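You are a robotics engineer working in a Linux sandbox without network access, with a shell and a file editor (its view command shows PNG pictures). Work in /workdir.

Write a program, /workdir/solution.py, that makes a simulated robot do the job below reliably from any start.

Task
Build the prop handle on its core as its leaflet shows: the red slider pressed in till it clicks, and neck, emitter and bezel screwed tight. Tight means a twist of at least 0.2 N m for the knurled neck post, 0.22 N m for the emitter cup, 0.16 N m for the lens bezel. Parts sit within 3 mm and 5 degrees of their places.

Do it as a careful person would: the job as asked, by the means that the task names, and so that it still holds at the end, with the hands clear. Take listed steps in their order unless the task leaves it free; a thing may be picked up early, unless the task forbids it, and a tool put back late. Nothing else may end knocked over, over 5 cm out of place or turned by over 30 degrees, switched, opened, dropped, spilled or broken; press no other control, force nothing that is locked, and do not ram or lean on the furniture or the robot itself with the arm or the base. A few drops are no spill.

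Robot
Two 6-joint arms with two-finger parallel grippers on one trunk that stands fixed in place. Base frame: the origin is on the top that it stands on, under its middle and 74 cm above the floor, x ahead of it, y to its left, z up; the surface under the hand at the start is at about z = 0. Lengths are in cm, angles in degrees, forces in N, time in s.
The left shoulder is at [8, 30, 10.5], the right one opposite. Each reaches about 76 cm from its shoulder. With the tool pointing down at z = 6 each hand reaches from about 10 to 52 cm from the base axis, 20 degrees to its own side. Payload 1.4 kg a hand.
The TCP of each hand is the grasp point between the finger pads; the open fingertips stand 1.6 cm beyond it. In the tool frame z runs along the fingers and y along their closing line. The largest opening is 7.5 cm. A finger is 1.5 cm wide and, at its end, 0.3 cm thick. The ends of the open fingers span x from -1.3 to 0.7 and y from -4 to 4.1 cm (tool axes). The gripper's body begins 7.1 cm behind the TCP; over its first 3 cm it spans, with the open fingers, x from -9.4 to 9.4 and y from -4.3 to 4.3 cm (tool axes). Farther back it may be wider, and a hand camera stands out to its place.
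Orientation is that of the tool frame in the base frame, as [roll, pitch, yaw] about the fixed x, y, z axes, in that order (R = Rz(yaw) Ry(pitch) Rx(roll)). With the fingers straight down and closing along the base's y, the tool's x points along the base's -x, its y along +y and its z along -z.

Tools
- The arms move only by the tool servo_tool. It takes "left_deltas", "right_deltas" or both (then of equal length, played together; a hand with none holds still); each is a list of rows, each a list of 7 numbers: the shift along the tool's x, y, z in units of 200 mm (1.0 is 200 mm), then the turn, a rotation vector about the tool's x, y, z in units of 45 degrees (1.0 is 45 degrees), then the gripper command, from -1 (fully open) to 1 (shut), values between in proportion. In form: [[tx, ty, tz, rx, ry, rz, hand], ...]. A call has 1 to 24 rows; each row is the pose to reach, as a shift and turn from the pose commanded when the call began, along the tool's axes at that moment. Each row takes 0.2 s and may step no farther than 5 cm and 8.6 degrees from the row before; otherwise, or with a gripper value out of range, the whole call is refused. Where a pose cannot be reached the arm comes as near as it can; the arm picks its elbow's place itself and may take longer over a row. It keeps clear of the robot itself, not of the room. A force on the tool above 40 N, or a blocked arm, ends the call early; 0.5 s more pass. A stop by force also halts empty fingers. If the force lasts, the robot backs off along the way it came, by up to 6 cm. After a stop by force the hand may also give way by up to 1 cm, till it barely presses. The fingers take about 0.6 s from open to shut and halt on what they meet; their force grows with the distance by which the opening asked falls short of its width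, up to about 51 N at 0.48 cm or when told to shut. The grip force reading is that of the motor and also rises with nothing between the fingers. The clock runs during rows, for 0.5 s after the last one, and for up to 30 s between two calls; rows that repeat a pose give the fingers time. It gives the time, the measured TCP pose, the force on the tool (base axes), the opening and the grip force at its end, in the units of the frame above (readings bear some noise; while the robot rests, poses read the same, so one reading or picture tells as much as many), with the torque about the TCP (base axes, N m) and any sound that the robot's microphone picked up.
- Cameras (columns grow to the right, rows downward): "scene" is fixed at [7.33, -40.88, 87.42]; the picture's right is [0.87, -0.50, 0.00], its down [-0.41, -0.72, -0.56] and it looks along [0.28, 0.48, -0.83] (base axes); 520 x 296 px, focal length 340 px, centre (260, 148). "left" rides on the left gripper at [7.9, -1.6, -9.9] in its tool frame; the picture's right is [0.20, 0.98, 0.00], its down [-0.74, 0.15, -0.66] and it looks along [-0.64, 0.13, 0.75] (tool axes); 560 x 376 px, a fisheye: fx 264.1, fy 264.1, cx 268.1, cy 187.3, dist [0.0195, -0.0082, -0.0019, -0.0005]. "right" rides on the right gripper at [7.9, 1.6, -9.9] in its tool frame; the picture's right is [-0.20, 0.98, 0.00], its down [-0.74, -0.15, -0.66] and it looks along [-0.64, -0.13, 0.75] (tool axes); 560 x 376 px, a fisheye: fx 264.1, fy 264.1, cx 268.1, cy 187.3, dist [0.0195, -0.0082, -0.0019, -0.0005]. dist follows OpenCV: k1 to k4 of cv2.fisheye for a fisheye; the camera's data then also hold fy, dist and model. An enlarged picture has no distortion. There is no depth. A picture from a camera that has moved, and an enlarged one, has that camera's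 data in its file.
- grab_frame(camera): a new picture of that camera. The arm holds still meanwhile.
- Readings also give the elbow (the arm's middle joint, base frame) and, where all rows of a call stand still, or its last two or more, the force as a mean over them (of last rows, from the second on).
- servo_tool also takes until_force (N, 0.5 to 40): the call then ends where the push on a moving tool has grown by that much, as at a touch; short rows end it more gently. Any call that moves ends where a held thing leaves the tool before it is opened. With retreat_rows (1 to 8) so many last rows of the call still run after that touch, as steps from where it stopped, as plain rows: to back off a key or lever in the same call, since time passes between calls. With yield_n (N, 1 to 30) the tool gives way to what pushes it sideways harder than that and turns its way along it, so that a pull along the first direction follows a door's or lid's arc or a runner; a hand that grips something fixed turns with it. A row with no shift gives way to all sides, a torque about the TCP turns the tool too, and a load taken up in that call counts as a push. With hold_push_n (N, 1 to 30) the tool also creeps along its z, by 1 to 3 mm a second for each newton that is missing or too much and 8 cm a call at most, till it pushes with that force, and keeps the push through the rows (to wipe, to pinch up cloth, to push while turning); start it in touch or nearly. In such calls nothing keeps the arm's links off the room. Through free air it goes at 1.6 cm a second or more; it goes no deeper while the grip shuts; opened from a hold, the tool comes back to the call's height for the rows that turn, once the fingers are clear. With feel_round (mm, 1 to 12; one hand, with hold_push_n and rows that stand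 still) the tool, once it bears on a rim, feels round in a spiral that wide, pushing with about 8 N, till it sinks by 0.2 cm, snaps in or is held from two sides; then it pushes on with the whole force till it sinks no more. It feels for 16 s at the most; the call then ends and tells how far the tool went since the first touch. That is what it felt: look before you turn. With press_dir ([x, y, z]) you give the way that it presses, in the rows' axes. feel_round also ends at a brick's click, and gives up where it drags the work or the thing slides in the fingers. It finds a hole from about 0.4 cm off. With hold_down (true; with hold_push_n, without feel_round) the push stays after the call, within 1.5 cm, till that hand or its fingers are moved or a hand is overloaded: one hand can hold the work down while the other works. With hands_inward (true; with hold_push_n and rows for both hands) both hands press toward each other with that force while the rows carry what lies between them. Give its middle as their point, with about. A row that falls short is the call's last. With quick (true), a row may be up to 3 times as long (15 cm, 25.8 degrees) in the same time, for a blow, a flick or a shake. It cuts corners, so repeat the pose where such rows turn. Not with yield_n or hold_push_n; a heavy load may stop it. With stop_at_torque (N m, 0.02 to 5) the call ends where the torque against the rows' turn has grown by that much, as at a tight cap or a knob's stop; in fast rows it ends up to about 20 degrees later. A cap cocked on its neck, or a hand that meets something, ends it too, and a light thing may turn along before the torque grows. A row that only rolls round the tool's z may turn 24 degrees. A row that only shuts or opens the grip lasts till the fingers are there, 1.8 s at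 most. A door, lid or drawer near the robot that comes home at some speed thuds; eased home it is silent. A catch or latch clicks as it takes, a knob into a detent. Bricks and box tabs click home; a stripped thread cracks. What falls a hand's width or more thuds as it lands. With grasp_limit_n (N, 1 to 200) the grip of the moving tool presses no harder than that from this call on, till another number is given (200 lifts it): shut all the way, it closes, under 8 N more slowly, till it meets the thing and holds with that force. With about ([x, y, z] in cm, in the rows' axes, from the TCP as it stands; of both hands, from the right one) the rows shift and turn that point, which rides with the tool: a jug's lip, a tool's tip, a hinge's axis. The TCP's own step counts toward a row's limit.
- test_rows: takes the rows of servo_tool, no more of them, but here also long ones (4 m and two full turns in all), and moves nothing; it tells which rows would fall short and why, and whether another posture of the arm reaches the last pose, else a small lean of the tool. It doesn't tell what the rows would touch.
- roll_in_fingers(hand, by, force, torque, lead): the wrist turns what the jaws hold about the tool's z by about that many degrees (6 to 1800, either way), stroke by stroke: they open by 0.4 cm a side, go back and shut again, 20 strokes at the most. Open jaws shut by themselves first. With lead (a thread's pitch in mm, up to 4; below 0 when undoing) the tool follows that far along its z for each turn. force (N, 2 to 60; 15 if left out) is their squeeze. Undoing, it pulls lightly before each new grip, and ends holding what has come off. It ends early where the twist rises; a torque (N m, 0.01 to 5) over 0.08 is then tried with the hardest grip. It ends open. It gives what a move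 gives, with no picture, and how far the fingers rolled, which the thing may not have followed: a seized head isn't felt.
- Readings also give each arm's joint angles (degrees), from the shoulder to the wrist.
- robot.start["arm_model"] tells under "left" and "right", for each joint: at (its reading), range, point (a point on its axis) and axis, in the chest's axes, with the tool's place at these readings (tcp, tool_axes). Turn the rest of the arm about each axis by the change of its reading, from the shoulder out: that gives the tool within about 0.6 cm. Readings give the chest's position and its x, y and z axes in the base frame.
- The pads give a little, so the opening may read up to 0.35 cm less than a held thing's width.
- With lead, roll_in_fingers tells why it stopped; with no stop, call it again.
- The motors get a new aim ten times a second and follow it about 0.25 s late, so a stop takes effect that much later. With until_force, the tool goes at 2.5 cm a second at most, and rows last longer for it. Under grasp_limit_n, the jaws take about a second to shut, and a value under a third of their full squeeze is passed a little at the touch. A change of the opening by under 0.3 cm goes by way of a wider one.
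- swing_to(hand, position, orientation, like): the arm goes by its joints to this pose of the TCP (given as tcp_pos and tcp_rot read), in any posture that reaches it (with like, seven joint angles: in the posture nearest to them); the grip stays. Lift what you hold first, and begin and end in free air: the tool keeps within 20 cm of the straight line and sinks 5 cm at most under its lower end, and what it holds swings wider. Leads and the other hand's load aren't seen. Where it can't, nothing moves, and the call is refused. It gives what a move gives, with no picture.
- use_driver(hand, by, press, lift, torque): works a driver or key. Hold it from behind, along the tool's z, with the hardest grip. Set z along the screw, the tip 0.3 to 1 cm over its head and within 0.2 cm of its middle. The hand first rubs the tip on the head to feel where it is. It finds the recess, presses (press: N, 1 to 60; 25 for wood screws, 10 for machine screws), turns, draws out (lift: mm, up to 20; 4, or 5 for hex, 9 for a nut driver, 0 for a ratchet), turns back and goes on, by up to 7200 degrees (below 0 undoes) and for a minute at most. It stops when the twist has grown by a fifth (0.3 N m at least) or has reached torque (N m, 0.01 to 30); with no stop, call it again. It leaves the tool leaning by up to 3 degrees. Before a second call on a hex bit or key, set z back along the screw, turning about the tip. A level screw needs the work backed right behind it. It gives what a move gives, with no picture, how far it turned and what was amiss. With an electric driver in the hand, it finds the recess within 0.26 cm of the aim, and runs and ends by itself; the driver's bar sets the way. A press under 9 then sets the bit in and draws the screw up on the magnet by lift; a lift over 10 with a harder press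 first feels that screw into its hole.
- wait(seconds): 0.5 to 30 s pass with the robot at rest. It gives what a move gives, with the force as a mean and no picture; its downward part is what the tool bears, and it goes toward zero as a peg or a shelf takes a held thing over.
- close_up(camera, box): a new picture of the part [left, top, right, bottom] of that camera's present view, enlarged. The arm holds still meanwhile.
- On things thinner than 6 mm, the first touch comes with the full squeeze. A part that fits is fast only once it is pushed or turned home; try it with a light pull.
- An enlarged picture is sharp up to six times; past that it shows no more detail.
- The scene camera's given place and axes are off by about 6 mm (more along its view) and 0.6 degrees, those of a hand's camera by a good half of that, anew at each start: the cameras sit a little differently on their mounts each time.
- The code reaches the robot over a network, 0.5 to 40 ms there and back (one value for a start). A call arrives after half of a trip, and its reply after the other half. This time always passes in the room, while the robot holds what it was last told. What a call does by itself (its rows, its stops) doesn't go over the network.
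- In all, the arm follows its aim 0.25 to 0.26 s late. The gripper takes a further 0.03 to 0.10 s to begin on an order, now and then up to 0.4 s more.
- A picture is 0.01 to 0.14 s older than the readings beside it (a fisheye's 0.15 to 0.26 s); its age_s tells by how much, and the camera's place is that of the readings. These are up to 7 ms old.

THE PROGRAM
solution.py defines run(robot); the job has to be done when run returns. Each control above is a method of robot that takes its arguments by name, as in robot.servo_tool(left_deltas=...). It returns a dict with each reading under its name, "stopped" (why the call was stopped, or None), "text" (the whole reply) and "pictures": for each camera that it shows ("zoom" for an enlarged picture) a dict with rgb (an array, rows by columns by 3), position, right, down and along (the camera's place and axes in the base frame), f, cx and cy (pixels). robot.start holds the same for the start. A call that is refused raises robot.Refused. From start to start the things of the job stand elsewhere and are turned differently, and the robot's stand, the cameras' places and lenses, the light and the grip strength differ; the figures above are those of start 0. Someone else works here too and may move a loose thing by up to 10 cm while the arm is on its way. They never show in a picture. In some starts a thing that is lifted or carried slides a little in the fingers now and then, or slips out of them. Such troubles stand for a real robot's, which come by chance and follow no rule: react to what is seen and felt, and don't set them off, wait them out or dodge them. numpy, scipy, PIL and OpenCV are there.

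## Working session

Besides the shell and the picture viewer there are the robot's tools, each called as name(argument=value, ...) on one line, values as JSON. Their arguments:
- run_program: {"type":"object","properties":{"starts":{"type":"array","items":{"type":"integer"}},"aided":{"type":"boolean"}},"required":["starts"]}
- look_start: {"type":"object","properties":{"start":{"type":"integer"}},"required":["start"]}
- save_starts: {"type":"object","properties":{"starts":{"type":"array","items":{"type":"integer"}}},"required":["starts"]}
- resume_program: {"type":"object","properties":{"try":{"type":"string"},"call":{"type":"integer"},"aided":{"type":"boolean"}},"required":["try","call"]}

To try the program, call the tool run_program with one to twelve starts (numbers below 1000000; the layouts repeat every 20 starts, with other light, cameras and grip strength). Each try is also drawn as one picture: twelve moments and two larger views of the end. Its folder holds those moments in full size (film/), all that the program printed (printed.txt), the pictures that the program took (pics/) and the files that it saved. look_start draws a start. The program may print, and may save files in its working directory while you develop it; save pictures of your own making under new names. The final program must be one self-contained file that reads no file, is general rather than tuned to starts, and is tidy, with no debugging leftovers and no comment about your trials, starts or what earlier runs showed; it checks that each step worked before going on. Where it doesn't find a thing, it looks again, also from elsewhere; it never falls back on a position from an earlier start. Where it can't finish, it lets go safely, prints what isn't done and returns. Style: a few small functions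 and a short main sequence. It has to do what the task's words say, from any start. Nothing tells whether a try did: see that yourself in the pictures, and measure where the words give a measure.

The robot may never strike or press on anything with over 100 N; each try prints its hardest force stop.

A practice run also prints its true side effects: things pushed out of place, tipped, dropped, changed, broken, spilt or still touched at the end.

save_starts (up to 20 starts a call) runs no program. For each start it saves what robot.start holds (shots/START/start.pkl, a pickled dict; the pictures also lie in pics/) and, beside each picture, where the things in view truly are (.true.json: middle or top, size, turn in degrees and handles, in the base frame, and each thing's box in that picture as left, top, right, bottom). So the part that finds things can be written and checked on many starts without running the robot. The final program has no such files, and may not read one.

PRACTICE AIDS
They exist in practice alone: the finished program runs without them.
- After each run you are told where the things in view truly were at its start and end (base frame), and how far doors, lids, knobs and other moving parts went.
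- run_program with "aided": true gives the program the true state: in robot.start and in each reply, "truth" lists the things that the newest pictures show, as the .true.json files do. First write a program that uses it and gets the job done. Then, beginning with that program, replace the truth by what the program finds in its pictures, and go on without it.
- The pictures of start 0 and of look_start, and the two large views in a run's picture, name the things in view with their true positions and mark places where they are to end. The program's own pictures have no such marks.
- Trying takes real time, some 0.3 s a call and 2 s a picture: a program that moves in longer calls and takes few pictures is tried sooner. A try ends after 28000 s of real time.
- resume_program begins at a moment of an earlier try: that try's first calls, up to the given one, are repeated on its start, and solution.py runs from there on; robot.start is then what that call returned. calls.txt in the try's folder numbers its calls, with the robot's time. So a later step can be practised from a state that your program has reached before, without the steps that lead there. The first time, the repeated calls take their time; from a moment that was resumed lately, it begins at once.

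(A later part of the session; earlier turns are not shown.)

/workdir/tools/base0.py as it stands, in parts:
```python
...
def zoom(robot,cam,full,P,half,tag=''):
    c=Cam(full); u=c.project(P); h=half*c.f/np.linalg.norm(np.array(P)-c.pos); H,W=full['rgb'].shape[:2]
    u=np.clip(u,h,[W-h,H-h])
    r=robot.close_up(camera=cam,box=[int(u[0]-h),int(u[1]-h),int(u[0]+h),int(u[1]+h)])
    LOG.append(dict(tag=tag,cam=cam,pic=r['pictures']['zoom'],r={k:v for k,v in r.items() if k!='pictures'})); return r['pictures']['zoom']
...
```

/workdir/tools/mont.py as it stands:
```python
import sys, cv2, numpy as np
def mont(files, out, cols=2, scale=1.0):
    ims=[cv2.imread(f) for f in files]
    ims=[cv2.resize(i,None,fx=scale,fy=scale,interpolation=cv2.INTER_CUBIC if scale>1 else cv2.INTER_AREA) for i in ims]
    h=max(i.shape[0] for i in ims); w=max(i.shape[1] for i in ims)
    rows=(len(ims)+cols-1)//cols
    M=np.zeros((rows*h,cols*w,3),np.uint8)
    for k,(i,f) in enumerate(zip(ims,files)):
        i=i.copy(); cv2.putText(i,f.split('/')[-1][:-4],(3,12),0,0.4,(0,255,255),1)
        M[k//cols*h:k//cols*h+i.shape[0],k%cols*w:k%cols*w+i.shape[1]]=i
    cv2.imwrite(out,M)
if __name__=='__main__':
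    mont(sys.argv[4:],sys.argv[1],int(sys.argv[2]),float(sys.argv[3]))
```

View /workdir/v/ends.png

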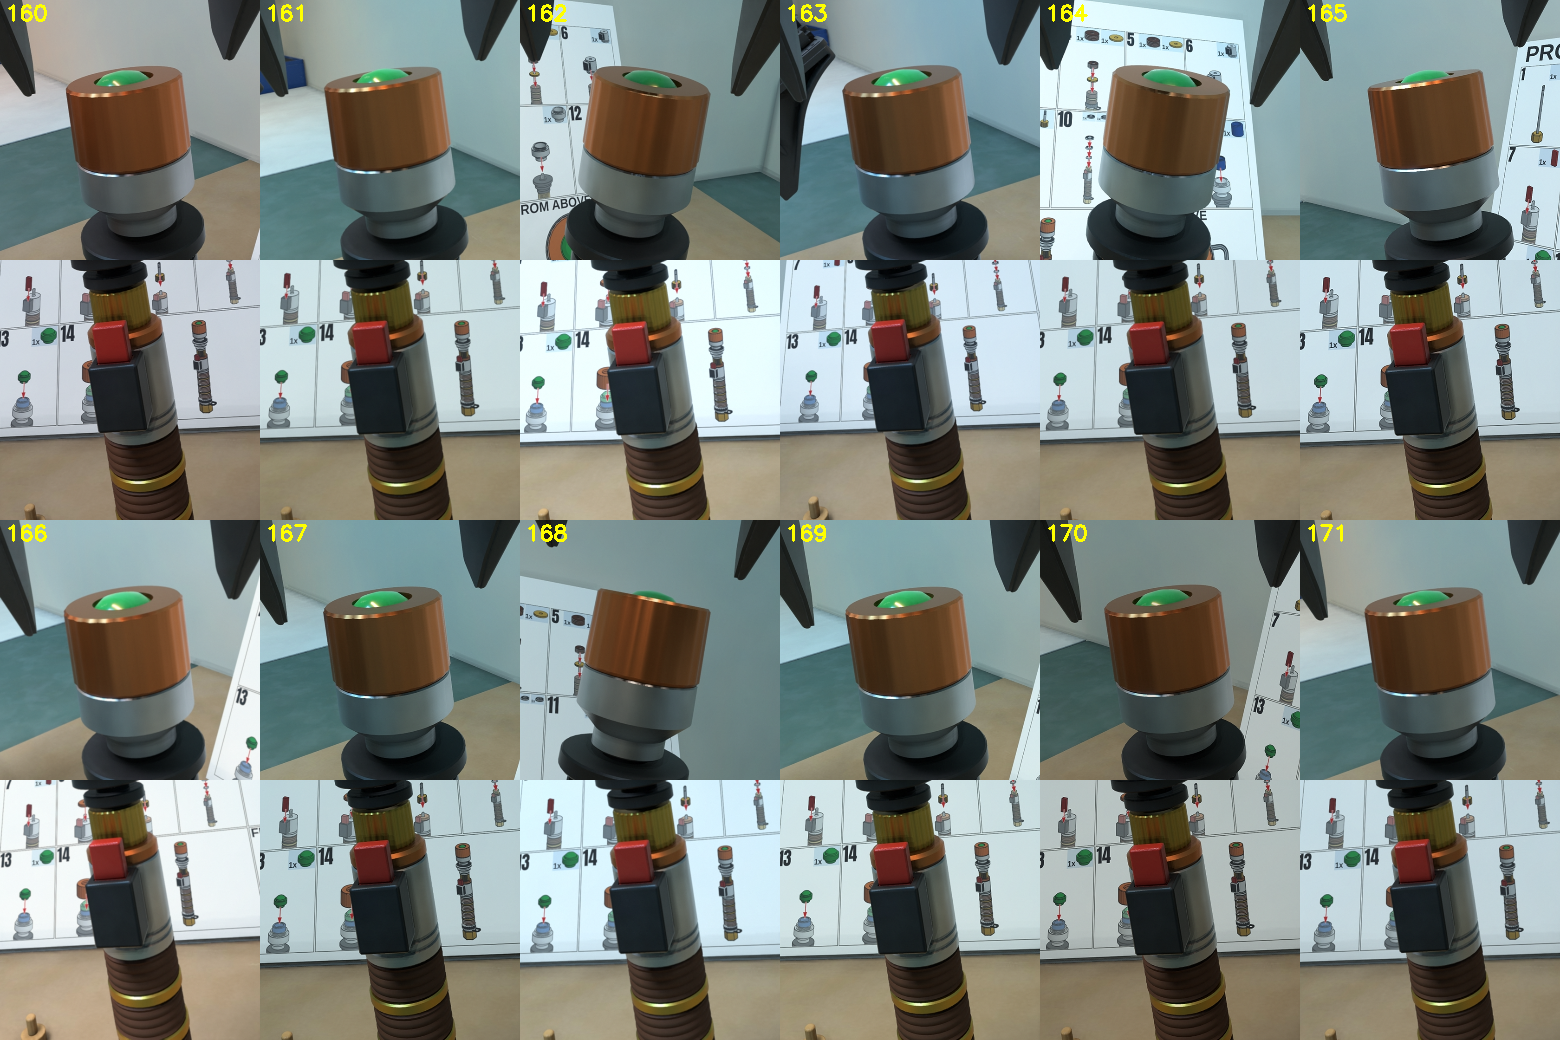

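View /workdir/runs/056_start166/film.png

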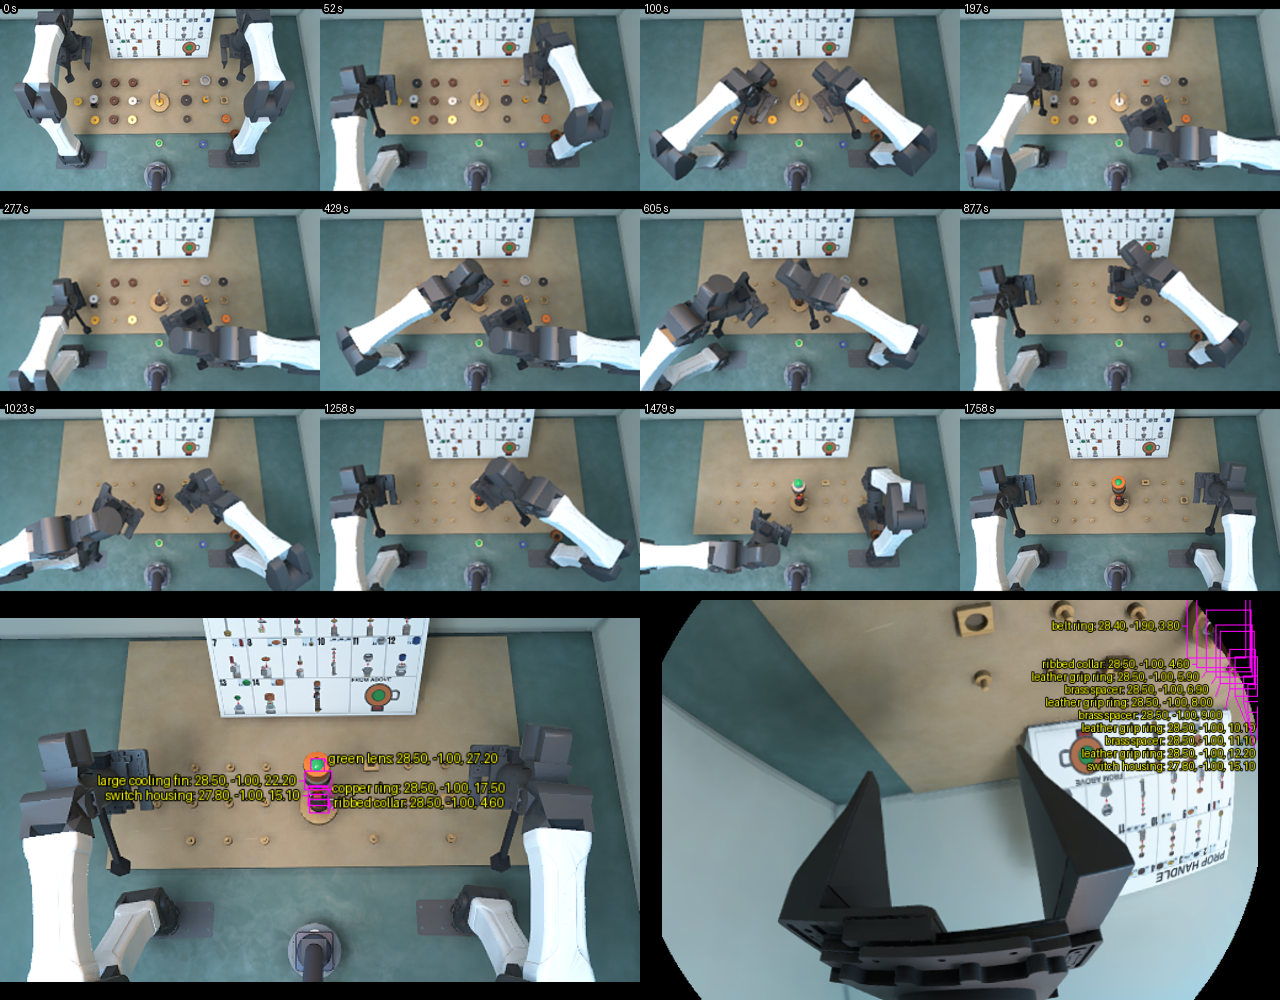

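run_program(starts=[172,173,174,175,176,177,178,179])

```text
start 172: the program ran to its end; ended at 1528 s after 930 calls; force stops 0; side effects: none; picture: runs/057_start172/film.png
truly, at the start (base frame, cm): belt ring middle [34.3, 19.1, 2.3], turned -90.0 degrees; ribbed collar middle [42.1, 35.0, 2.5], turned -90.0 degrees; leather grip ring middle [26.5, 27.5, 2.8], turned -90.0 degrees; brass spacer middle [34.3, 42.5, 2.3], turned -90.0 degrees; leather grip ring middle [42.1, 20.0, 2.8], turned -90.0 degrees; brass spacer middle [26.5, 35.0, 2.3], turned -90.0 degrees; leather grip ring middle [34.3, 27.5, 2.8], turned -90.0 degrees; brass spacer middle [26.5, 20.0, 2.3], turned -90.0 degrees; leather grip ring middle [42.1, 27.5, 2.8], turned -90.0 degrees; switch housing middle [33.6, 35.0, 4.1], turned -90.0 degrees; copper ring middle [26.5, -17.6, 2.4], turned -90.0 degrees; small cooling fin middle [26.5, -2.0, 2.5], turned -90.0 degrees; medium cooling fin middle [42.1, -17.6, 2.5], turned -90.0 degrees; large cooling fin middle [34.3, -2.0, 2.5], turned -90.0 degrees; lamp module middle [23.4, 13.4, 2.4], turned -87.0 degrees; green lens middle [21.4, -0.7, 2.2], turned 128.0 degrees
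truly, at the end (base frame, cm): belt ring middle [33.5, 8.1, 3.8], turned -91.0 degrees; ribbed collar middle [33.5, 9.0, 4.6], turned -146.0 degrees; leather grip ring middle [33.5, 9.0, 5.9], turned -82.0 degrees; brass spacer middle [33.4, 9.0, 6.9], turned -146.0 degrees; leather grip ring middle [33.5, 9.0, 8.0], turned -118.0 degrees; brass spacer middle [33.5, 9.0, 9.0], turned 178.0 degrees; leather grip ring middle [33.5, 9.0, 10.1], turned -117.0 degrees; brass spacer middle [33.5, 9.0, 11.1], turned -112.0 degrees; leather grip ring middle [33.5, 9.0, 12.2], turned -124.0 degrees; switch housing middle [32.7, 9.0, 15.1], turned -91.0 degrees; copper ring middle [33.4, 9.0, 17.5], turned -94.0 degrees; small cooling fin middle [33.5, 9.0, 20.2], turned -98.0 degrees; medium cooling fin middle [33.5, 9.0, 21.2], turned -61.0 degrees; large cooling fin middle [33.5, 9.0, 22.2], turned -98.0 degrees; green lens middle [33.5, 9.0, 27.2], turned 160.0 degrees; switch slider middle [31.0, 9.1, 17.0], turned -91.0 degrees
The slider has clicked.
The neck is tight, at 0.37 N m.
The cup is tight, at 0.36 N m.
The bezel is tight, at 0.31 N m.
The belt ring points -1.5 degrees off.
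The housing points -0.5 degrees off.
The handle is built.

start 173: the program ran to its end; ended at 1610 s after 927 calls; force stops 0; side effects: none; picture: runs/057_start173/film.png
truly, at the start (base frame, cm): belt ring middle [34.3, 24.1, 2.3], turned -90.0 degrees; ribbed collar middle [42.1, 40.0, 2.5], turned -90.0 degrees; leather grip ring middle [26.5, 32.5, 2.8], turned -90.0 degrees; brass spacer middle [34.3, 47.5, 2.3], turned -90.0 degrees; leather grip ring middle [42.1, 25.0, 2.8], turned -90.0 degrees; brass spacer middle [26.5, 40.0, 2.3], turned -90.0 degrees; leather grip ring middle [34.3, 32.5, 2.8], turned -90.0 degrees; brass spacer middle [26.5, 25.0, 2.3], turned -90.0 degrees; leather grip ring middle [42.1, 32.5, 2.8], turned -90.0 degrees; switch housing middle [33.6, 40.0, 4.1], turned -90.0 degrees; copper ring middle [26.5, -12.6, 2.4], turned -90.0 degrees; medium cooling fin middle [42.1, -12.6, 2.5], turned -90.0 degrees; large cooling fin middle [34.3, 3.0, 2.5], turned -90.0 degrees; lamp module middle [47.4, -7.1, 2.4], turned 19.0 degrees; switch slider middle [42.1, 3.0, 3.0], turned -90.0 degrees; knurled neck post middle [34.3, -4.8, 4.9], turned -90.0 degrees
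truly, at the end (base frame, cm): ribbed collar middle [33.5, 14.0, 4.6], turned -140.0 degrees; leather grip ring middle [33.5, 14.0, 5.9], turned -176.0 degrees; leather grip ring middle [33.5, 14.0, 8.0], turned -104.0 degrees; brass spacer middle [33.5, 14.0, 9.0], turned -176.0 degrees; leather grip ring middle [33.5, 14.0, 10.1], turned -140.0 degrees; brass spacer middle [33.5, 14.0, 11.1], turned -70.0 degrees; leather grip ring middle [33.5, 14.0, 12.2], turned -143.0 degrees; switch housing middle [32.7, 14.0, 15.1], turned -89.0 degrees; copper ring middle [33.5, 14.0, 17.5], turned -156.0 degrees; small cooling fin middle [33.5, 14.0, 20.2], turned -76.0 degrees; medium cooling fin middle [33.5, 14.0, 21.2], turned -58.0 degrees; switch slider middle [31.0, 14.0, 17.0], turned -88.0 degrees; knurled neck post middle [33.5, 14.0, 20.8], turned -119.0 degrees; lens bezel middle [33.5, 14.0, 26.6], turned 127.0 degrees; prop handle project board middle [47.0, 14.0, 1.6], turned -90.0 degrees; prop handle leaflet middle [63.2, 14.0, 14.5], turned -90.0 degrees
The slider has clicked.
The neck is tight, at 0.34 N m.
The cup is tight, at 0.36 N m.
Mishap: the fingers have not got hold of the lens.
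The bezel is tight, at 0.35 N m.
The belt ring points -0.4 degrees off.
The housing points 1.3 degrees off.
The handle is built.

start 174: the program ran to its end; ended at 1537 s after 925 calls; force stops 0; side effects: none; picture: runs/057_start174/film.png
truly, at the start (base frame, cm): belt ring middle [34.3, 14.1, 2.3], turned -90.0 degrees; ribbed collar middle [42.1, 30.0, 2.5], turned -90.0 degrees; leather grip ring middle [26.5, 22.5, 2.8], turned -90.0 degrees; brass spacer middle [34.3, 37.5, 2.3], turned -90.0 degrees; leather grip ring middle [42.1, 15.0, 2.8], turned -90.0 degrees; brass spacer middle [26.5, 30.0, 2.3], turned -90.0 degrees; leather grip ring middle [34.3, 22.5, 2.8], turned -90.0 degrees; brass spacer middle [26.5, 15.0, 2.3], turned -90.0 degrees; leather grip ring middle [42.1, 22.5, 2.8], turned -90.0 degrees; switch housing middle [33.6, 30.0, 4.1], turned -90.0 degrees; copper ring middle [26.5, -22.6, 2.4], turned -90.0 degrees; small cooling fin middle [26.5, -7.0, 2.5], turned -90.0 degrees; medium cooling fin middle [42.1, -22.6, 2.5], turned -90.0 degrees; large cooling fin middle [34.3, -7.0, 2.5], turned -90.0 degrees; lamp module middle [40.7, 6.4, 2.4], turned -151.0 degrees; green lens middle [43.3, -32.7, 2.2], turned -43.0 degrees
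truly, at the end (base frame, cm): belt ring middle [33.5, 3.2, 3.8], turned -89.0 degrees; ribbed collar middle [33.5, 4.1, 4.6], turned -118.0 degrees; leather grip ring middle [33.5, 4.0, 5.9], turned -154.0 degrees; brass spacer middle [33.5, 4.0, 6.9], turned -154.0 degrees; leather grip ring middle [33.5, 4.0, 8.0], turned -111.0 degrees; brass spacer middle [33.5, 4.0, 9.0], turned -82.0 degrees; leather grip ring middle [33.5, 4.0, 10.1], turned -118.0 degrees; brass spacer middle [33.5, 4.0, 11.1], turned -85.0 degrees; leather grip ring middle [33.5, 4.0, 12.2], turned -123.0 degrees; switch housing middle [32.7, 4.0, 15.1], turned -90.0 degrees; copper ring middle [33.5, 4.0, 17.5], turned -59.0 degrees; small cooling fin middle [33.5, 4.0, 20.2], turned -105.0 degrees; medium cooling fin middle [33.5, 4.0, 21.2], turned -68.0 degrees; large cooling fin middle [33.5, 4.0, 22.2], turned -105.0 degrees; green lens middle [33.5, 4.0, 27.2], turned -10.0 degrees; switch slider middle [31.0, 4.0, 17.0], turned -90.0 degrees
The slider has clicked.
The neck is tight, at 0.35 N m.
The cup is tight, at 0.38 N m.
The bezel is tight, at 0.39 N m.
The belt ring points 0.2 degrees off.
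The housing points 0.6 degrees off.
The handle is built.

start 175: the program ran to its end; ended at 1660 s after 1051 calls; force stops 0; side effects: none; picture: runs/057_start175/film.png
truly, at the start (base frame, cm): belt ring middle [34.3, 14.1, 2.3], turned -90.0 degrees; ribbed collar middle [42.1, 30.0, 2.5], turned -90.0 degrees; leather grip ring middle [26.5, 22.5, 2.8], turned -90.0 degrees; brass spacer middle [34.3, 37.5, 2.3], turned -90.0 degrees; leather grip ring middle [42.1, 15.0, 2.8], turned -90.0 degrees; brass spacer middle [26.5, 30.0, 2.3], turned -90.0 degrees; leather grip ring middle [34.3, 22.5, 2.8], turned -90.0 degrees; brass spacer middle [26.5, 15.0, 2.3], turned -90.0 degrees; leather grip ring middle [42.1, 22.5, 2.8], turned -90.0 degrees; switch housing middle [33.6, 30.0, 4.1], turned -90.0 degrees; copper ring middle [26.5, -22.6, 2.4], turned -90.0 degrees; small cooling fin middle [26.5, -7.0, 2.5], turned -90.0 degrees; medium cooling fin middle [42.1, -22.6, 2.5], turned -90.0 degrees; large cooling fin middle [34.3, -7.0, 2.5], turned -90.0 degrees; lamp module middle [21.7, -16.4, 2.4], turned 149.0 degrees; green lens middle [32.2, -28.0, 2.2], turned 146.0 degrees
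truly, at the end (base frame, cm): belt ring middle [33.5, 3.1, 3.8], turned -89.0 degrees; ribbed collar middle [33.5, 4.0, 4.6], turned -160.0 degrees; leather grip ring middle [33.5, 4.0, 5.9], turned -152.0 degrees; brass spacer middle [33.5, 4.0, 6.9], turned -151.0 degrees; leather grip ring middle [33.5, 4.0, 8.0], turned -115.0 degrees; brass spacer middle [33.5, 4.1, 9.0], turned 172.0 degrees; leather grip ring middle [33.5, 4.0, 10.1], turned -116.0 degrees; brass spacer middle [33.5, 4.0, 11.1], turned -120.0 degrees; leather grip ring middle [33.4, 4.0, 12.2], turned -123.0 degrees; switch housing middle [32.7, 4.0, 15.1], turned -90.0 degrees; copper ring middle [33.5, 4.0, 17.5], turned -86.0 degrees; small cooling fin middle [33.5, 4.0, 20.2], turned -99.0 degrees; medium cooling fin middle [33.5, 4.0, 21.2], turned -63.0 degrees; large cooling fin middle [33.5, 4.0, 22.2], turned -99.0 degrees; switch slider middle [31.0, 4.0, 17.0], turned -89.0 degrees; knurled neck post middle [33.5, 4.0, 20.8], turned -89.0 degrees
Mishap: the belt ring is not to be seen in the hand.
Mishap: the belt ring lies otherwise than it seemed.
The slider has clicked.
The neck is tight, at 0.35 N m.
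The cup is tight, at 0.36 N m.
The bezel is tight, at 0.27 N m.
The belt ring points -0.2 degrees off.
The housing points 1.1 degrees off.
The handle is built.

start 176: the program ran to its end; ended at 1500 s after 953 calls; force stops 0; side effects: none; picture: runs/057_start176/film.png
truly, at the start (base frame, cm): belt ring middle [34.3, 9.1, 2.3], turned -90.0 degrees; ribbed collar middle [42.1, 25.0, 2.5], turned -90.0 degrees; leather grip ring middle [26.5, 17.5, 2.8], turned -90.0 degrees; brass spacer middle [34.3, 32.5, 2.3], turned -90.0 degrees; leather grip ring middle [42.1, 10.0, 2.8], turned -90.0 degrees; brass spacer middle [26.5, 25.0, 2.3], turned -90.0 degrees; leather grip ring middle [34.3, 17.5, 2.8], turned -90.0 degrees; brass spacer middle [26.5, 10.0, 2.3], turned -90.0 degrees; leather grip ring middle [42.1, 17.5, 2.8], turned -90.0 degrees; switch housing middle [33.6, 25.0, 4.1], turned -90.0 degrees; copper ring middle [26.5, -27.6, 2.4], turned -90.0 degrees; small cooling fin middle [26.5, -12.0, 2.5], turned -90.0 degrees; medium cooling fin middle [42.1, -27.6, 2.5], turned -90.0 degrees; large cooling fin middle [34.3, -12.0, 2.5], turned -90.0 degrees; lamp module middle [24.9, 4.1, 2.4], turned 35.0 degrees; green lens middle [33.4, -41.7, 2.2], turned 163.0 degrees
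truly, at the end (base frame, cm): belt ring middle [33.5, -1.8, 3.8], turned -89.0 degrees; ribbed collar middle [33.5, -1.0, 4.6], turned -123.0 degrees; leather grip ring middle [33.5, -1.0, 5.9], turned -123.0 degrees; brass spacer middle [33.5, -1.0, 6.9], turned -159.0 degrees; leather grip ring middle [33.5, -1.0, 8.0], turned -123.0 degrees; brass spacer middle [33.4, -1.0, 9.0], turned -88.0 degrees; leather grip ring middle [33.5, -1.0, 10.1], turned -123.0 degrees; brass spacer middle [33.5, -1.0, 11.1], turned -89.0 degrees; leather grip ring middle [33.5, -1.0, 12.2], turned -127.0 degrees; switch housing middle [32.8, -1.0, 15.1], turned -89.0 degrees; copper ring middle [33.5, -1.0, 17.5], turned -133.0 degrees; small cooling fin middle [33.5, -1.0, 20.2], turned -112.0 degrees; medium cooling fin middle [33.5, -1.1, 21.2], turned -76.0 degrees; large cooling fin middle [33.5, -1.0, 22.2], turned -70.0 degrees; lamp module middle [33.5, -1.0, 25.6], turned 32.0 degrees; green lens middle [33.4, -1.0, 27.2], turned -137.0 degrees
The slider has clicked.
The neck is tight, at 0.33 N m.
The cup is tight, at 0.37 N m.
The bezel is tight, at 0.30 N m.
The belt ring points 0.4 degrees off.
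The housing points 0.9 degrees off.
The handle is built.

start 177: the program ran to its end; ended at 1535 s after 925 calls; force stops 0; side effects: none; picture: runs/057_start177/film.png
truly, at the start (base frame, cm): belt ring middle [34.3, 14.1, 2.3], turned -90.0 degrees; ribbed collar middle [42.1, 30.0, 2.5], turned -90.0 degrees; leather grip ring middle [26.5, 22.5, 2.8], turned -90.0 degrees; brass spacer middle [34.3, 37.5, 2.3], turned -90.0 degrees; leather grip ring middle [42.1, 15.0, 2.8], turned -90.0 degrees; brass spacer middle [26.5, 30.0, 2.3], turned -90.0 degrees; leather grip ring middle [34.3, 22.5, 2.8], turned -90.0 degrees; brass spacer middle [26.5, 15.0, 2.3], turned -90.0 degrees; leather grip ring middle [42.1, 22.5, 2.8], turned -90.0 degrees; switch housing middle [33.6, 30.0, 4.1], turned -90.0 degrees; copper ring middle [26.5, -22.6, 2.4], turned -90.0 degrees; small cooling fin middle [26.5, -7.0, 2.5], turned -90.0 degrees; medium cooling fin middle [42.1, -22.6, 2.5], turned -90.0 degrees; large cooling fin middle [34.3, -7.0, 2.5], turned -90.0 degrees; lamp module middle [28.3, 3.2, 2.4], turned 163.0 degrees; green lens middle [49.6, -7.1, 2.2], turned 4.0 degrees
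truly, at the end (base frame, cm): belt ring middle [33.6, 3.1, 3.8], turned -89.0 degrees; ribbed collar middle [33.6, 4.0, 4.6], turned -78.0 degrees; leather grip ring middle [33.5, 4.0, 5.9], turned -153.0 degrees; brass spacer middle [33.5, 4.0, 6.9], turned -153.0 degrees; leather grip ring middle [33.5, 4.0, 8.0], turned -111.0 degrees; brass spacer middle [33.5, 4.0, 9.0], turned -83.0 degrees; leather grip ring middle [33.5, 4.0, 10.1], turned -118.0 degrees; brass spacer middle [33.5, 4.0, 11.1], turned -84.0 degrees; leather grip ring middle [33.5, 4.0, 12.2], turned -122.0 degrees; switch housing middle [32.7, 4.0, 15.1], turned -90.0 degrees; copper ring middle [33.5, 4.0, 17.5], turned -59.0 degrees; small cooling fin middle [33.5, 4.0, 20.2], turned -100.0 degrees; medium cooling fin middle [33.5, 4.0, 21.2], turned -65.0 degrees; large cooling fin middle [33.5, 4.0, 22.2], turned -101.0 degrees; green lens middle [33.5, 4.0, 27.2], turned 13.0 degrees; switch slider middle [31.0, 4.0, 17.0], turned -89.0 degrees
Mishap: the left arm was stopped on its way: stopped in row 9 (left hand): the held thing left the tool; the commanded pose is now the measured one.
The slider has clicked.
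The neck is tight, at 0.35 N m.
The cup is tight, at 0.36 N m.
The bezel is tight, at 0.36 N m.
The belt ring points 1.2 degrees off.
The housing points 0.3 degrees off.
The handle is built.

start 178: the program ran to its end; ended at 1591 s after 971 calls; force stops 0; side effects: none; picture: runs/057_start178/film.png
truly, at the start (base frame, cm): belt ring middle [34.3, 19.1, 2.3], turned -90.0 degrees; ribbed collar middle [42.1, 35.0, 2.5], turned -90.0 degrees; leather grip ring middle [26.5, 27.5, 2.8], turned -90.0 degrees; brass spacer middle [34.3, 42.5, 2.3], turned -90.0 degrees; leather grip ring middle [42.1, 20.0, 2.8], turned -90.0 degrees; brass spacer middle [26.5, 35.0, 2.3], turned -90.0 degrees; leather grip ring middle [34.3, 27.5, 2.8], turned -90.0 degrees; brass spacer middle [26.5, 20.0, 2.3], turned -90.0 degrees; leather grip ring middle [42.1, 27.5, 2.8], turned -90.0 degrees; switch housing middle [33.6, 35.0, 4.1], turned -90.0 degrees; copper ring middle [26.5, -17.6, 2.4], turned -90.0 degrees; small cooling fin middle [26.5, -2.0, 2.5], turned -90.0 degrees; medium cooling fin middle [42.1, -17.6, 2.5], turned -90.0 degrees; large cooling fin middle [34.3, -2.0, 2.5], turned -90.0 degrees; lamp module middle [19.2, 10.0, 1.2], turned 118.0 degrees; green lens middle [46.5, 3.1, 2.2], turned -178.0 degrees
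truly, at the end (base frame, cm): belt ring middle [33.5, 8.2, 3.8], turned -90.0 degrees; ribbed collar middle [33.5, 9.0, 4.6], turned -145.0 degrees; leather grip ring middle [33.5, 9.0, 5.9], turned -66.0 degrees; brass spacer middle [33.5, 9.0, 6.9], turned -146.0 degrees; leather grip ring middle [33.5, 9.0, 8.0], turned -110.0 degrees; brass spacer middle [33.5, 9.0, 9.0], turned -146.0 degrees; leather grip ring middle [33.5, 9.0, 10.1], turned -109.0 degrees; brass spacer middle [33.5, 9.0, 11.1], turned -114.0 degrees; leather grip ring middle [33.5, 9.0, 12.2], turned -118.0 degrees; switch housing middle [32.7, 9.1, 15.1], turned -94.0 degrees; copper ring middle [33.5, 9.0, 17.5], turned -89.0 degrees; small cooling fin middle [33.5, 9.0, 20.2], turned -80.0 degrees; medium cooling fin middle [33.5, 9.0, 21.2], turned -58.0 degrees; large cooling fin middle [33.5, 9.0, 22.2], turned -97.0 degrees; green lens middle [33.4, 9.0, 27.2], turned -128.0 degrees; switch slider middle [31.0, 9.2, 17.0], turned -94.0 degrees
The slider has clicked.
The neck is tight, at 0.36 N m.
The cup is tight, at 0.37 N m.
Mishap: the fingers have not got hold of the lamp.
The bezel is tight, at 0.32 N m.
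The belt ring points -0.2 degrees off.
The housing points -2.7 degrees off.
The handle is built.

start 179: the program ran to its end; ended at 1465 s after 917 calls; force stops 0; side effects: none; picture: runs/057_start179/film.png
truly, at the start (base frame, cm): belt ring middle [34.3, 9.1, 2.3], turned -90.0 degrees; ribbed collar middle [42.1, 25.0, 2.5], turned -90.0 degrees; leather grip ring middle [26.5, 17.5, 2.8], turned -90.0 degrees; brass spacer middle [34.3, 32.5, 2.3], turned -90.0 degrees; leather grip ring middle [42.1, 10.0, 2.8], turned -90.0 degrees; brass spacer middle [26.5, 25.0, 2.3], turned -90.0 degrees; leather grip ring middle [34.3, 17.5, 2.8], turned -90.0 degrees; brass spacer middle [26.5, 10.0, 2.3], turned -90.0 degrees; leather grip ring middle [42.1, 17.5, 2.8], turned -90.0 degrees; switch housing middle [33.6, 25.0, 4.1], turned -90.0 degrees; copper ring middle [26.5, -27.6, 2.4], turned -90.0 degrees; small cooling fin middle [26.5, -12.0, 2.5], turned -90.0 degrees; medium cooling fin middle [42.1, -27.6, 2.5], turned -90.0 degrees; large cooling fin middle [34.3, -12.0, 2.5], turned -90.0 degrees; lamp module middle [48.1, -25.2, 2.4], turned -55.0 degrees; green lens middle [44.7, -34.8, 2.2], turned 42.0 degrees
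truly, at the end (base frame, cm): belt ring middle [33.5, -1.9, 3.8], turned -91.0 degrees; ribbed collar middle [33.5, -0.9, 4.6], turned -122.0 degrees; leather grip ring middle [33.5, -1.0, 5.9], turned -128.0 degrees; brass spacer middle [33.5, -1.0, 6.9], turned -159.0 degrees; leather grip ring middle [33.5, -1.0, 8.0], turned -130.0 degrees; brass spacer middle [33.5, -1.0, 9.0], turned -87.0 degrees; leather grip ring middle [33.5, -1.0, 10.1], turned -130.0 degrees; brass spacer middle [33.5, -1.0, 11.1], turned -90.0 degrees; leather grip ring middle [33.5, -1.0, 12.2], turned -128.0 degrees; switch housing middle [32.7, -1.0, 15.1], turned -90.0 degrees; copper ring middle [33.5, -1.0, 17.5], turned -137.0 degrees; small cooling fin middle [33.5, -1.0, 20.2], turned -106.0 degrees; medium cooling fin middle [33.5, -1.0, 21.2], turned -70.0 degrees; large cooling fin middle [33.5, -1.0, 22.2], turned -71.0 degrees; lamp module middle [33.5, -1.0, 25.6], turned -1.0 degrees; green lens middle [33.4, -1.0, 27.2], turned 104.0 degrees
The slider has clicked.
The neck is tight, at 0.38 N m.
The cup is tight, at 0.39 N m.
The bezel is tight, at 0.31 N m.
The belt ring points -0.9 degrees off.
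The housing points 0.4 degrees off.
The handle is built.
```

```bash
cd /workdir && md5sum solution.py bak/final_b.py && python3 - <<'E'
import cv2,numpy as np,glob
cols=[]
for d in sorted(glob.glob('runs/057_start*')):
    z=sorted(glob.glob(d+'/pics/*zoom.png'),key=lambda f:int(f.split('/')[-1].split('_')[0]))
    a=[cv2.resize(cv2.imread(z[k])[::-1,::-1],(200,200)) for k in (-3,-1,-2)]
    a.append(cv2.resize(cv2.imread(sorted(glob.glob(d+'/film/*.png'))[-1]),(200,125),interpolation=cv2.INTER_AREA))
    c=np.vstack(a).copy(); cv2.putText(c,d[-3:],(5,20),0,.7,(0,255,255),2); cols.append(c)
cv2.imwrite('v/ends.png',np.hstack(cols))
E
grep -il "thud\|crack" runs/05[67]_*/*.txt; head -3 runs/057_start175/calls.txt; ls runs/057_start175/pics | grep zoom.png | sort -n | head -40 | tr '\n' ' '
```

```text
fb64a12616dc2690e64c7e4b278fb909  solution.py
fb64a12616dc2690e64c7e4b278fb909  bak/final_b.py
1 5.1 s servo_tool
2 5.1 s grab_frame
3 10.6 s servo_tool
006_zoom.png 027_zoom.png 051_zoom.png 052_zoom.png 054_zoom.png 059_zoom.png 072_zoom.png 073_zoom.png 080_zoom.png 081_zoom.png 087_zoom.png 088_zoom.png 095_zoom.png 096_zoom.png 103_zoom.png 104_zoom.png 120_zoom.png 127_zoom.png 134_zoom.png 149_zoom.png 150_zoom.png 156_zoom.png 157_zoom.png 164_zoom.png 168_zoom.png 178_zoom.png 179_zoom.png 186_zoom.png 187_zoom.png 194_zoom.png 195_zoom.png 201_zoom.png 202_zoom.png 206_zoom.png 207_zoom.png 210_zoom.png 211_zoom.png 217_zoom.png 220_zoom.png 231_zoom.png 
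```

View /workdir/v/ends.png

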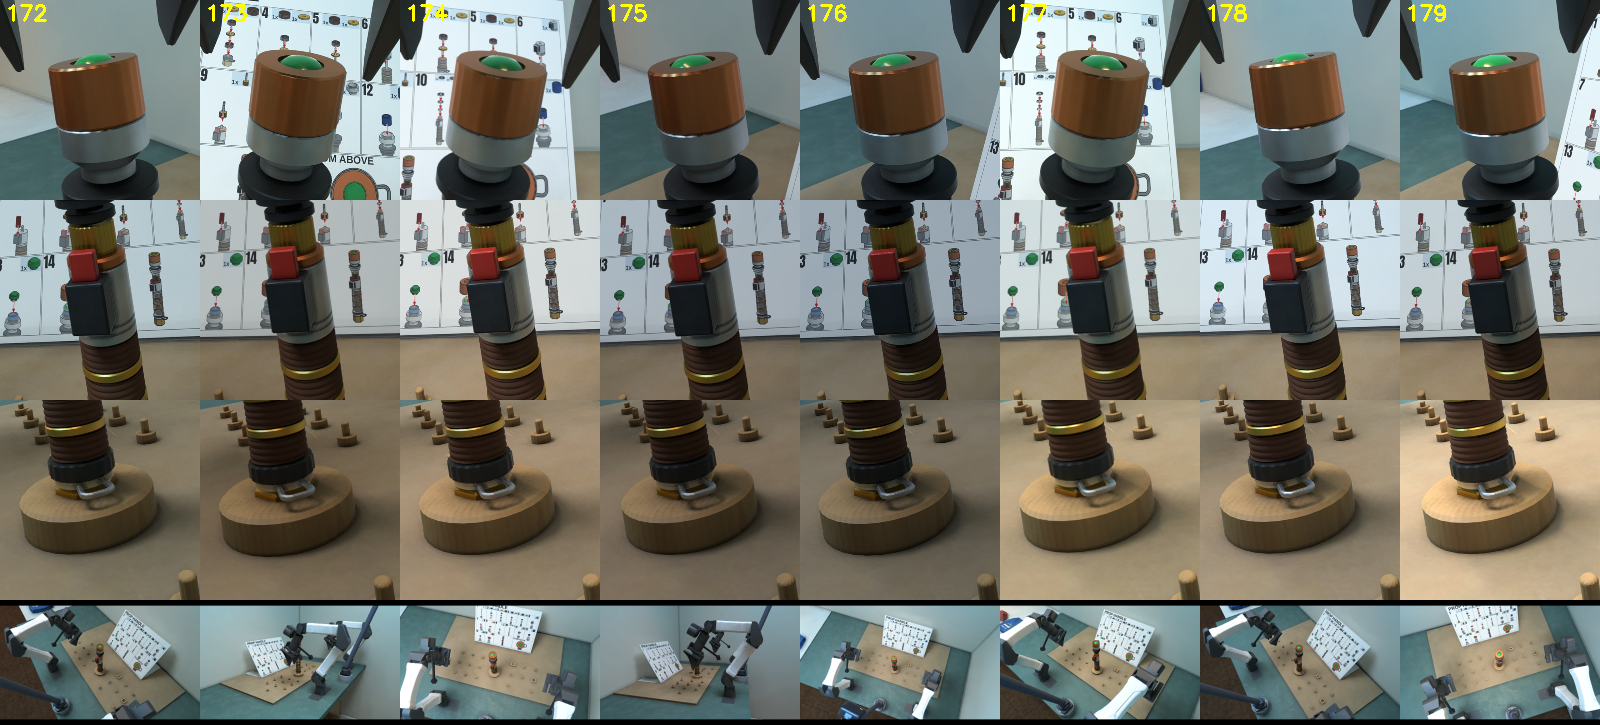

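```bash
cd /workdir && md5sum solution.py runs/056_start160/solution.py runs/057_start179/solution.py && grep -nE "open\(|pickle|TRACE|truth" solution.py; grep -h "tight" runs/05[67]_*/printed.txt | sort | awk '{k=$2; v=$6; if(!(k in lo)||v<lo[k])lo[k]=v; if(v>hi[k])hi[k]=v; n[k]++} END{for(k in lo)print k,n[k],lo[k],hi[k]}'; grep -H "Mishap" runs/05[67]_*/printed.txt | sed 's#runs/05._start##; s#/printed.txt##' | cut -c1-130; python3 tools/mont.py v/t.png 5 0.55 $(for n in 059 072 073 080 081 103 104 120 127 134; do echo runs/057_start175/pics/${n}_zoom.png; done)
```

```text
fb64a12616dc2690e64c7e4b278fb909  solution.py
fb64a12616dc2690e64c7e4b278fb909  runs/056_start160/solution.py
fb64a12616dc2690e64c7e4b278fb909  runs/057_start179/solution.py
bezel 20 0.27 0.39
cup 20 0.36 0.39
neck 20 0.33 0.40
162:Mishap: the belt ring does not sit on the stack as it should.
162:Mishap: the fingers have not got hold of the neck.
162:Mishap: the fingers have not got hold of the lens.
162:Mishap: the lens lies otherwise than it seemed.
162:Mishap: the lens lies otherwise than it seemed.
162:Mishap: the left arm finds no free way.
163:Mishap: the brass spacer has slipped from the fingers.
163:Mishap: no grasp fits the bezel as it lay.
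164:Mishap: the left arm was stopped on its way: stopped in row 12 (left hand): the held thing left the tool; the commanded pose i
164:Mishap: the left arm was stopped on its way: stopped in row 14 (left hand): the held thing left the tool; the commanded pose i
164:Mishap: the belt ring has turned by -3 degrees.
166:Mishap: the housing has slipped from the fingers.
166:Mishap: the fingers have not got hold of the lamp.
166:Mishap: the fingers have not got hold of the lamp.
166:Mishap: the fingers have not got hold of the bezel.
166:Mishap: the fingers have not got hold of the bezel.
166:Mishap: no grasp fits the bezel as it lay.
167:Mishap: the belt ring does not sit on the stack as it should.
170:Mishap: the left arm was stopped on its way: stopped in row 23 (left hand): the held thing left the tool; the commanded pose i
170:Mishap: the left arm was stopped on its way: stopped in row 23 (left hand): the held thing left the tool; the commanded pose i
171:Mishap: the belt ring does not sit on the stack as it should.
171:Mishap: the belt ring has turned by 3 degrees.
173:Mishap: the fingers have not got hold of the lens.
175:Mishap: the belt ring is not to be seen in the hand.
175:Mishap: the belt ring lies otherwise than it seemed.
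177:Mishap: the left arm was stopped on its way: stopped in row 9 (left hand): the held thing left the tool; the commanded pose is
178:Mishap: the fingers have not got hold of the lamp.
```

View /workdir/v/t.png

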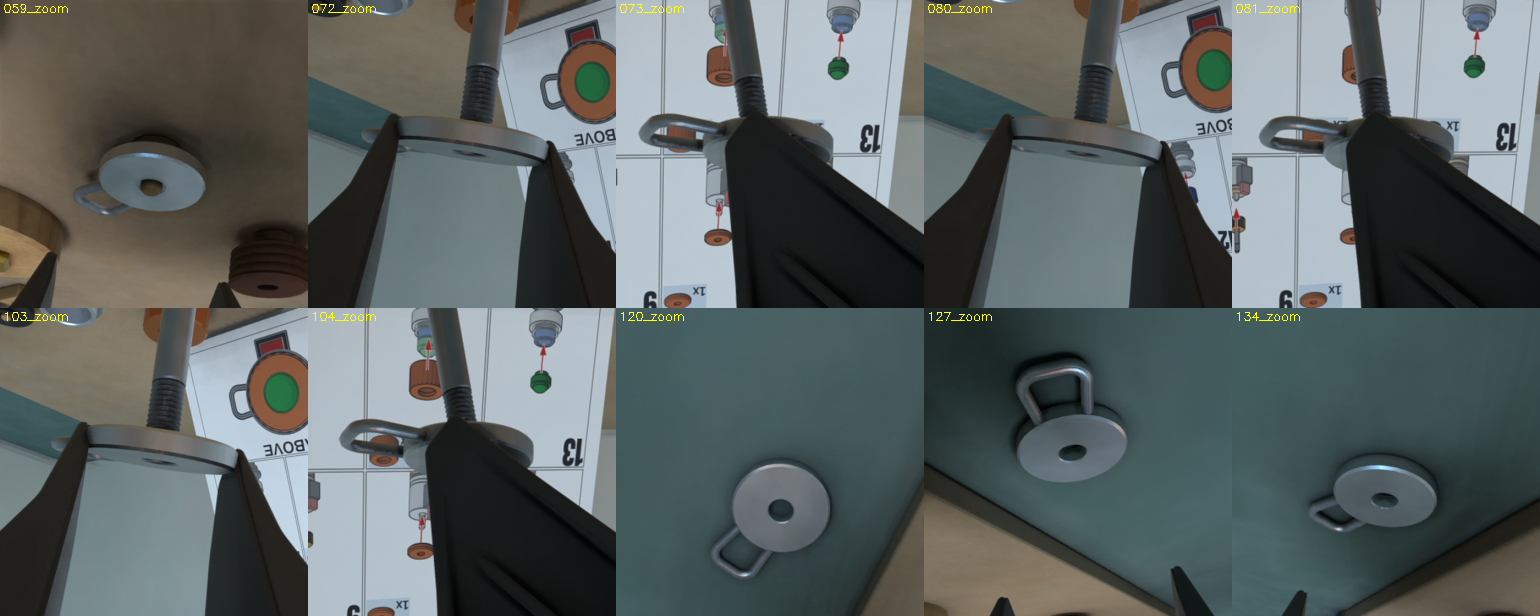

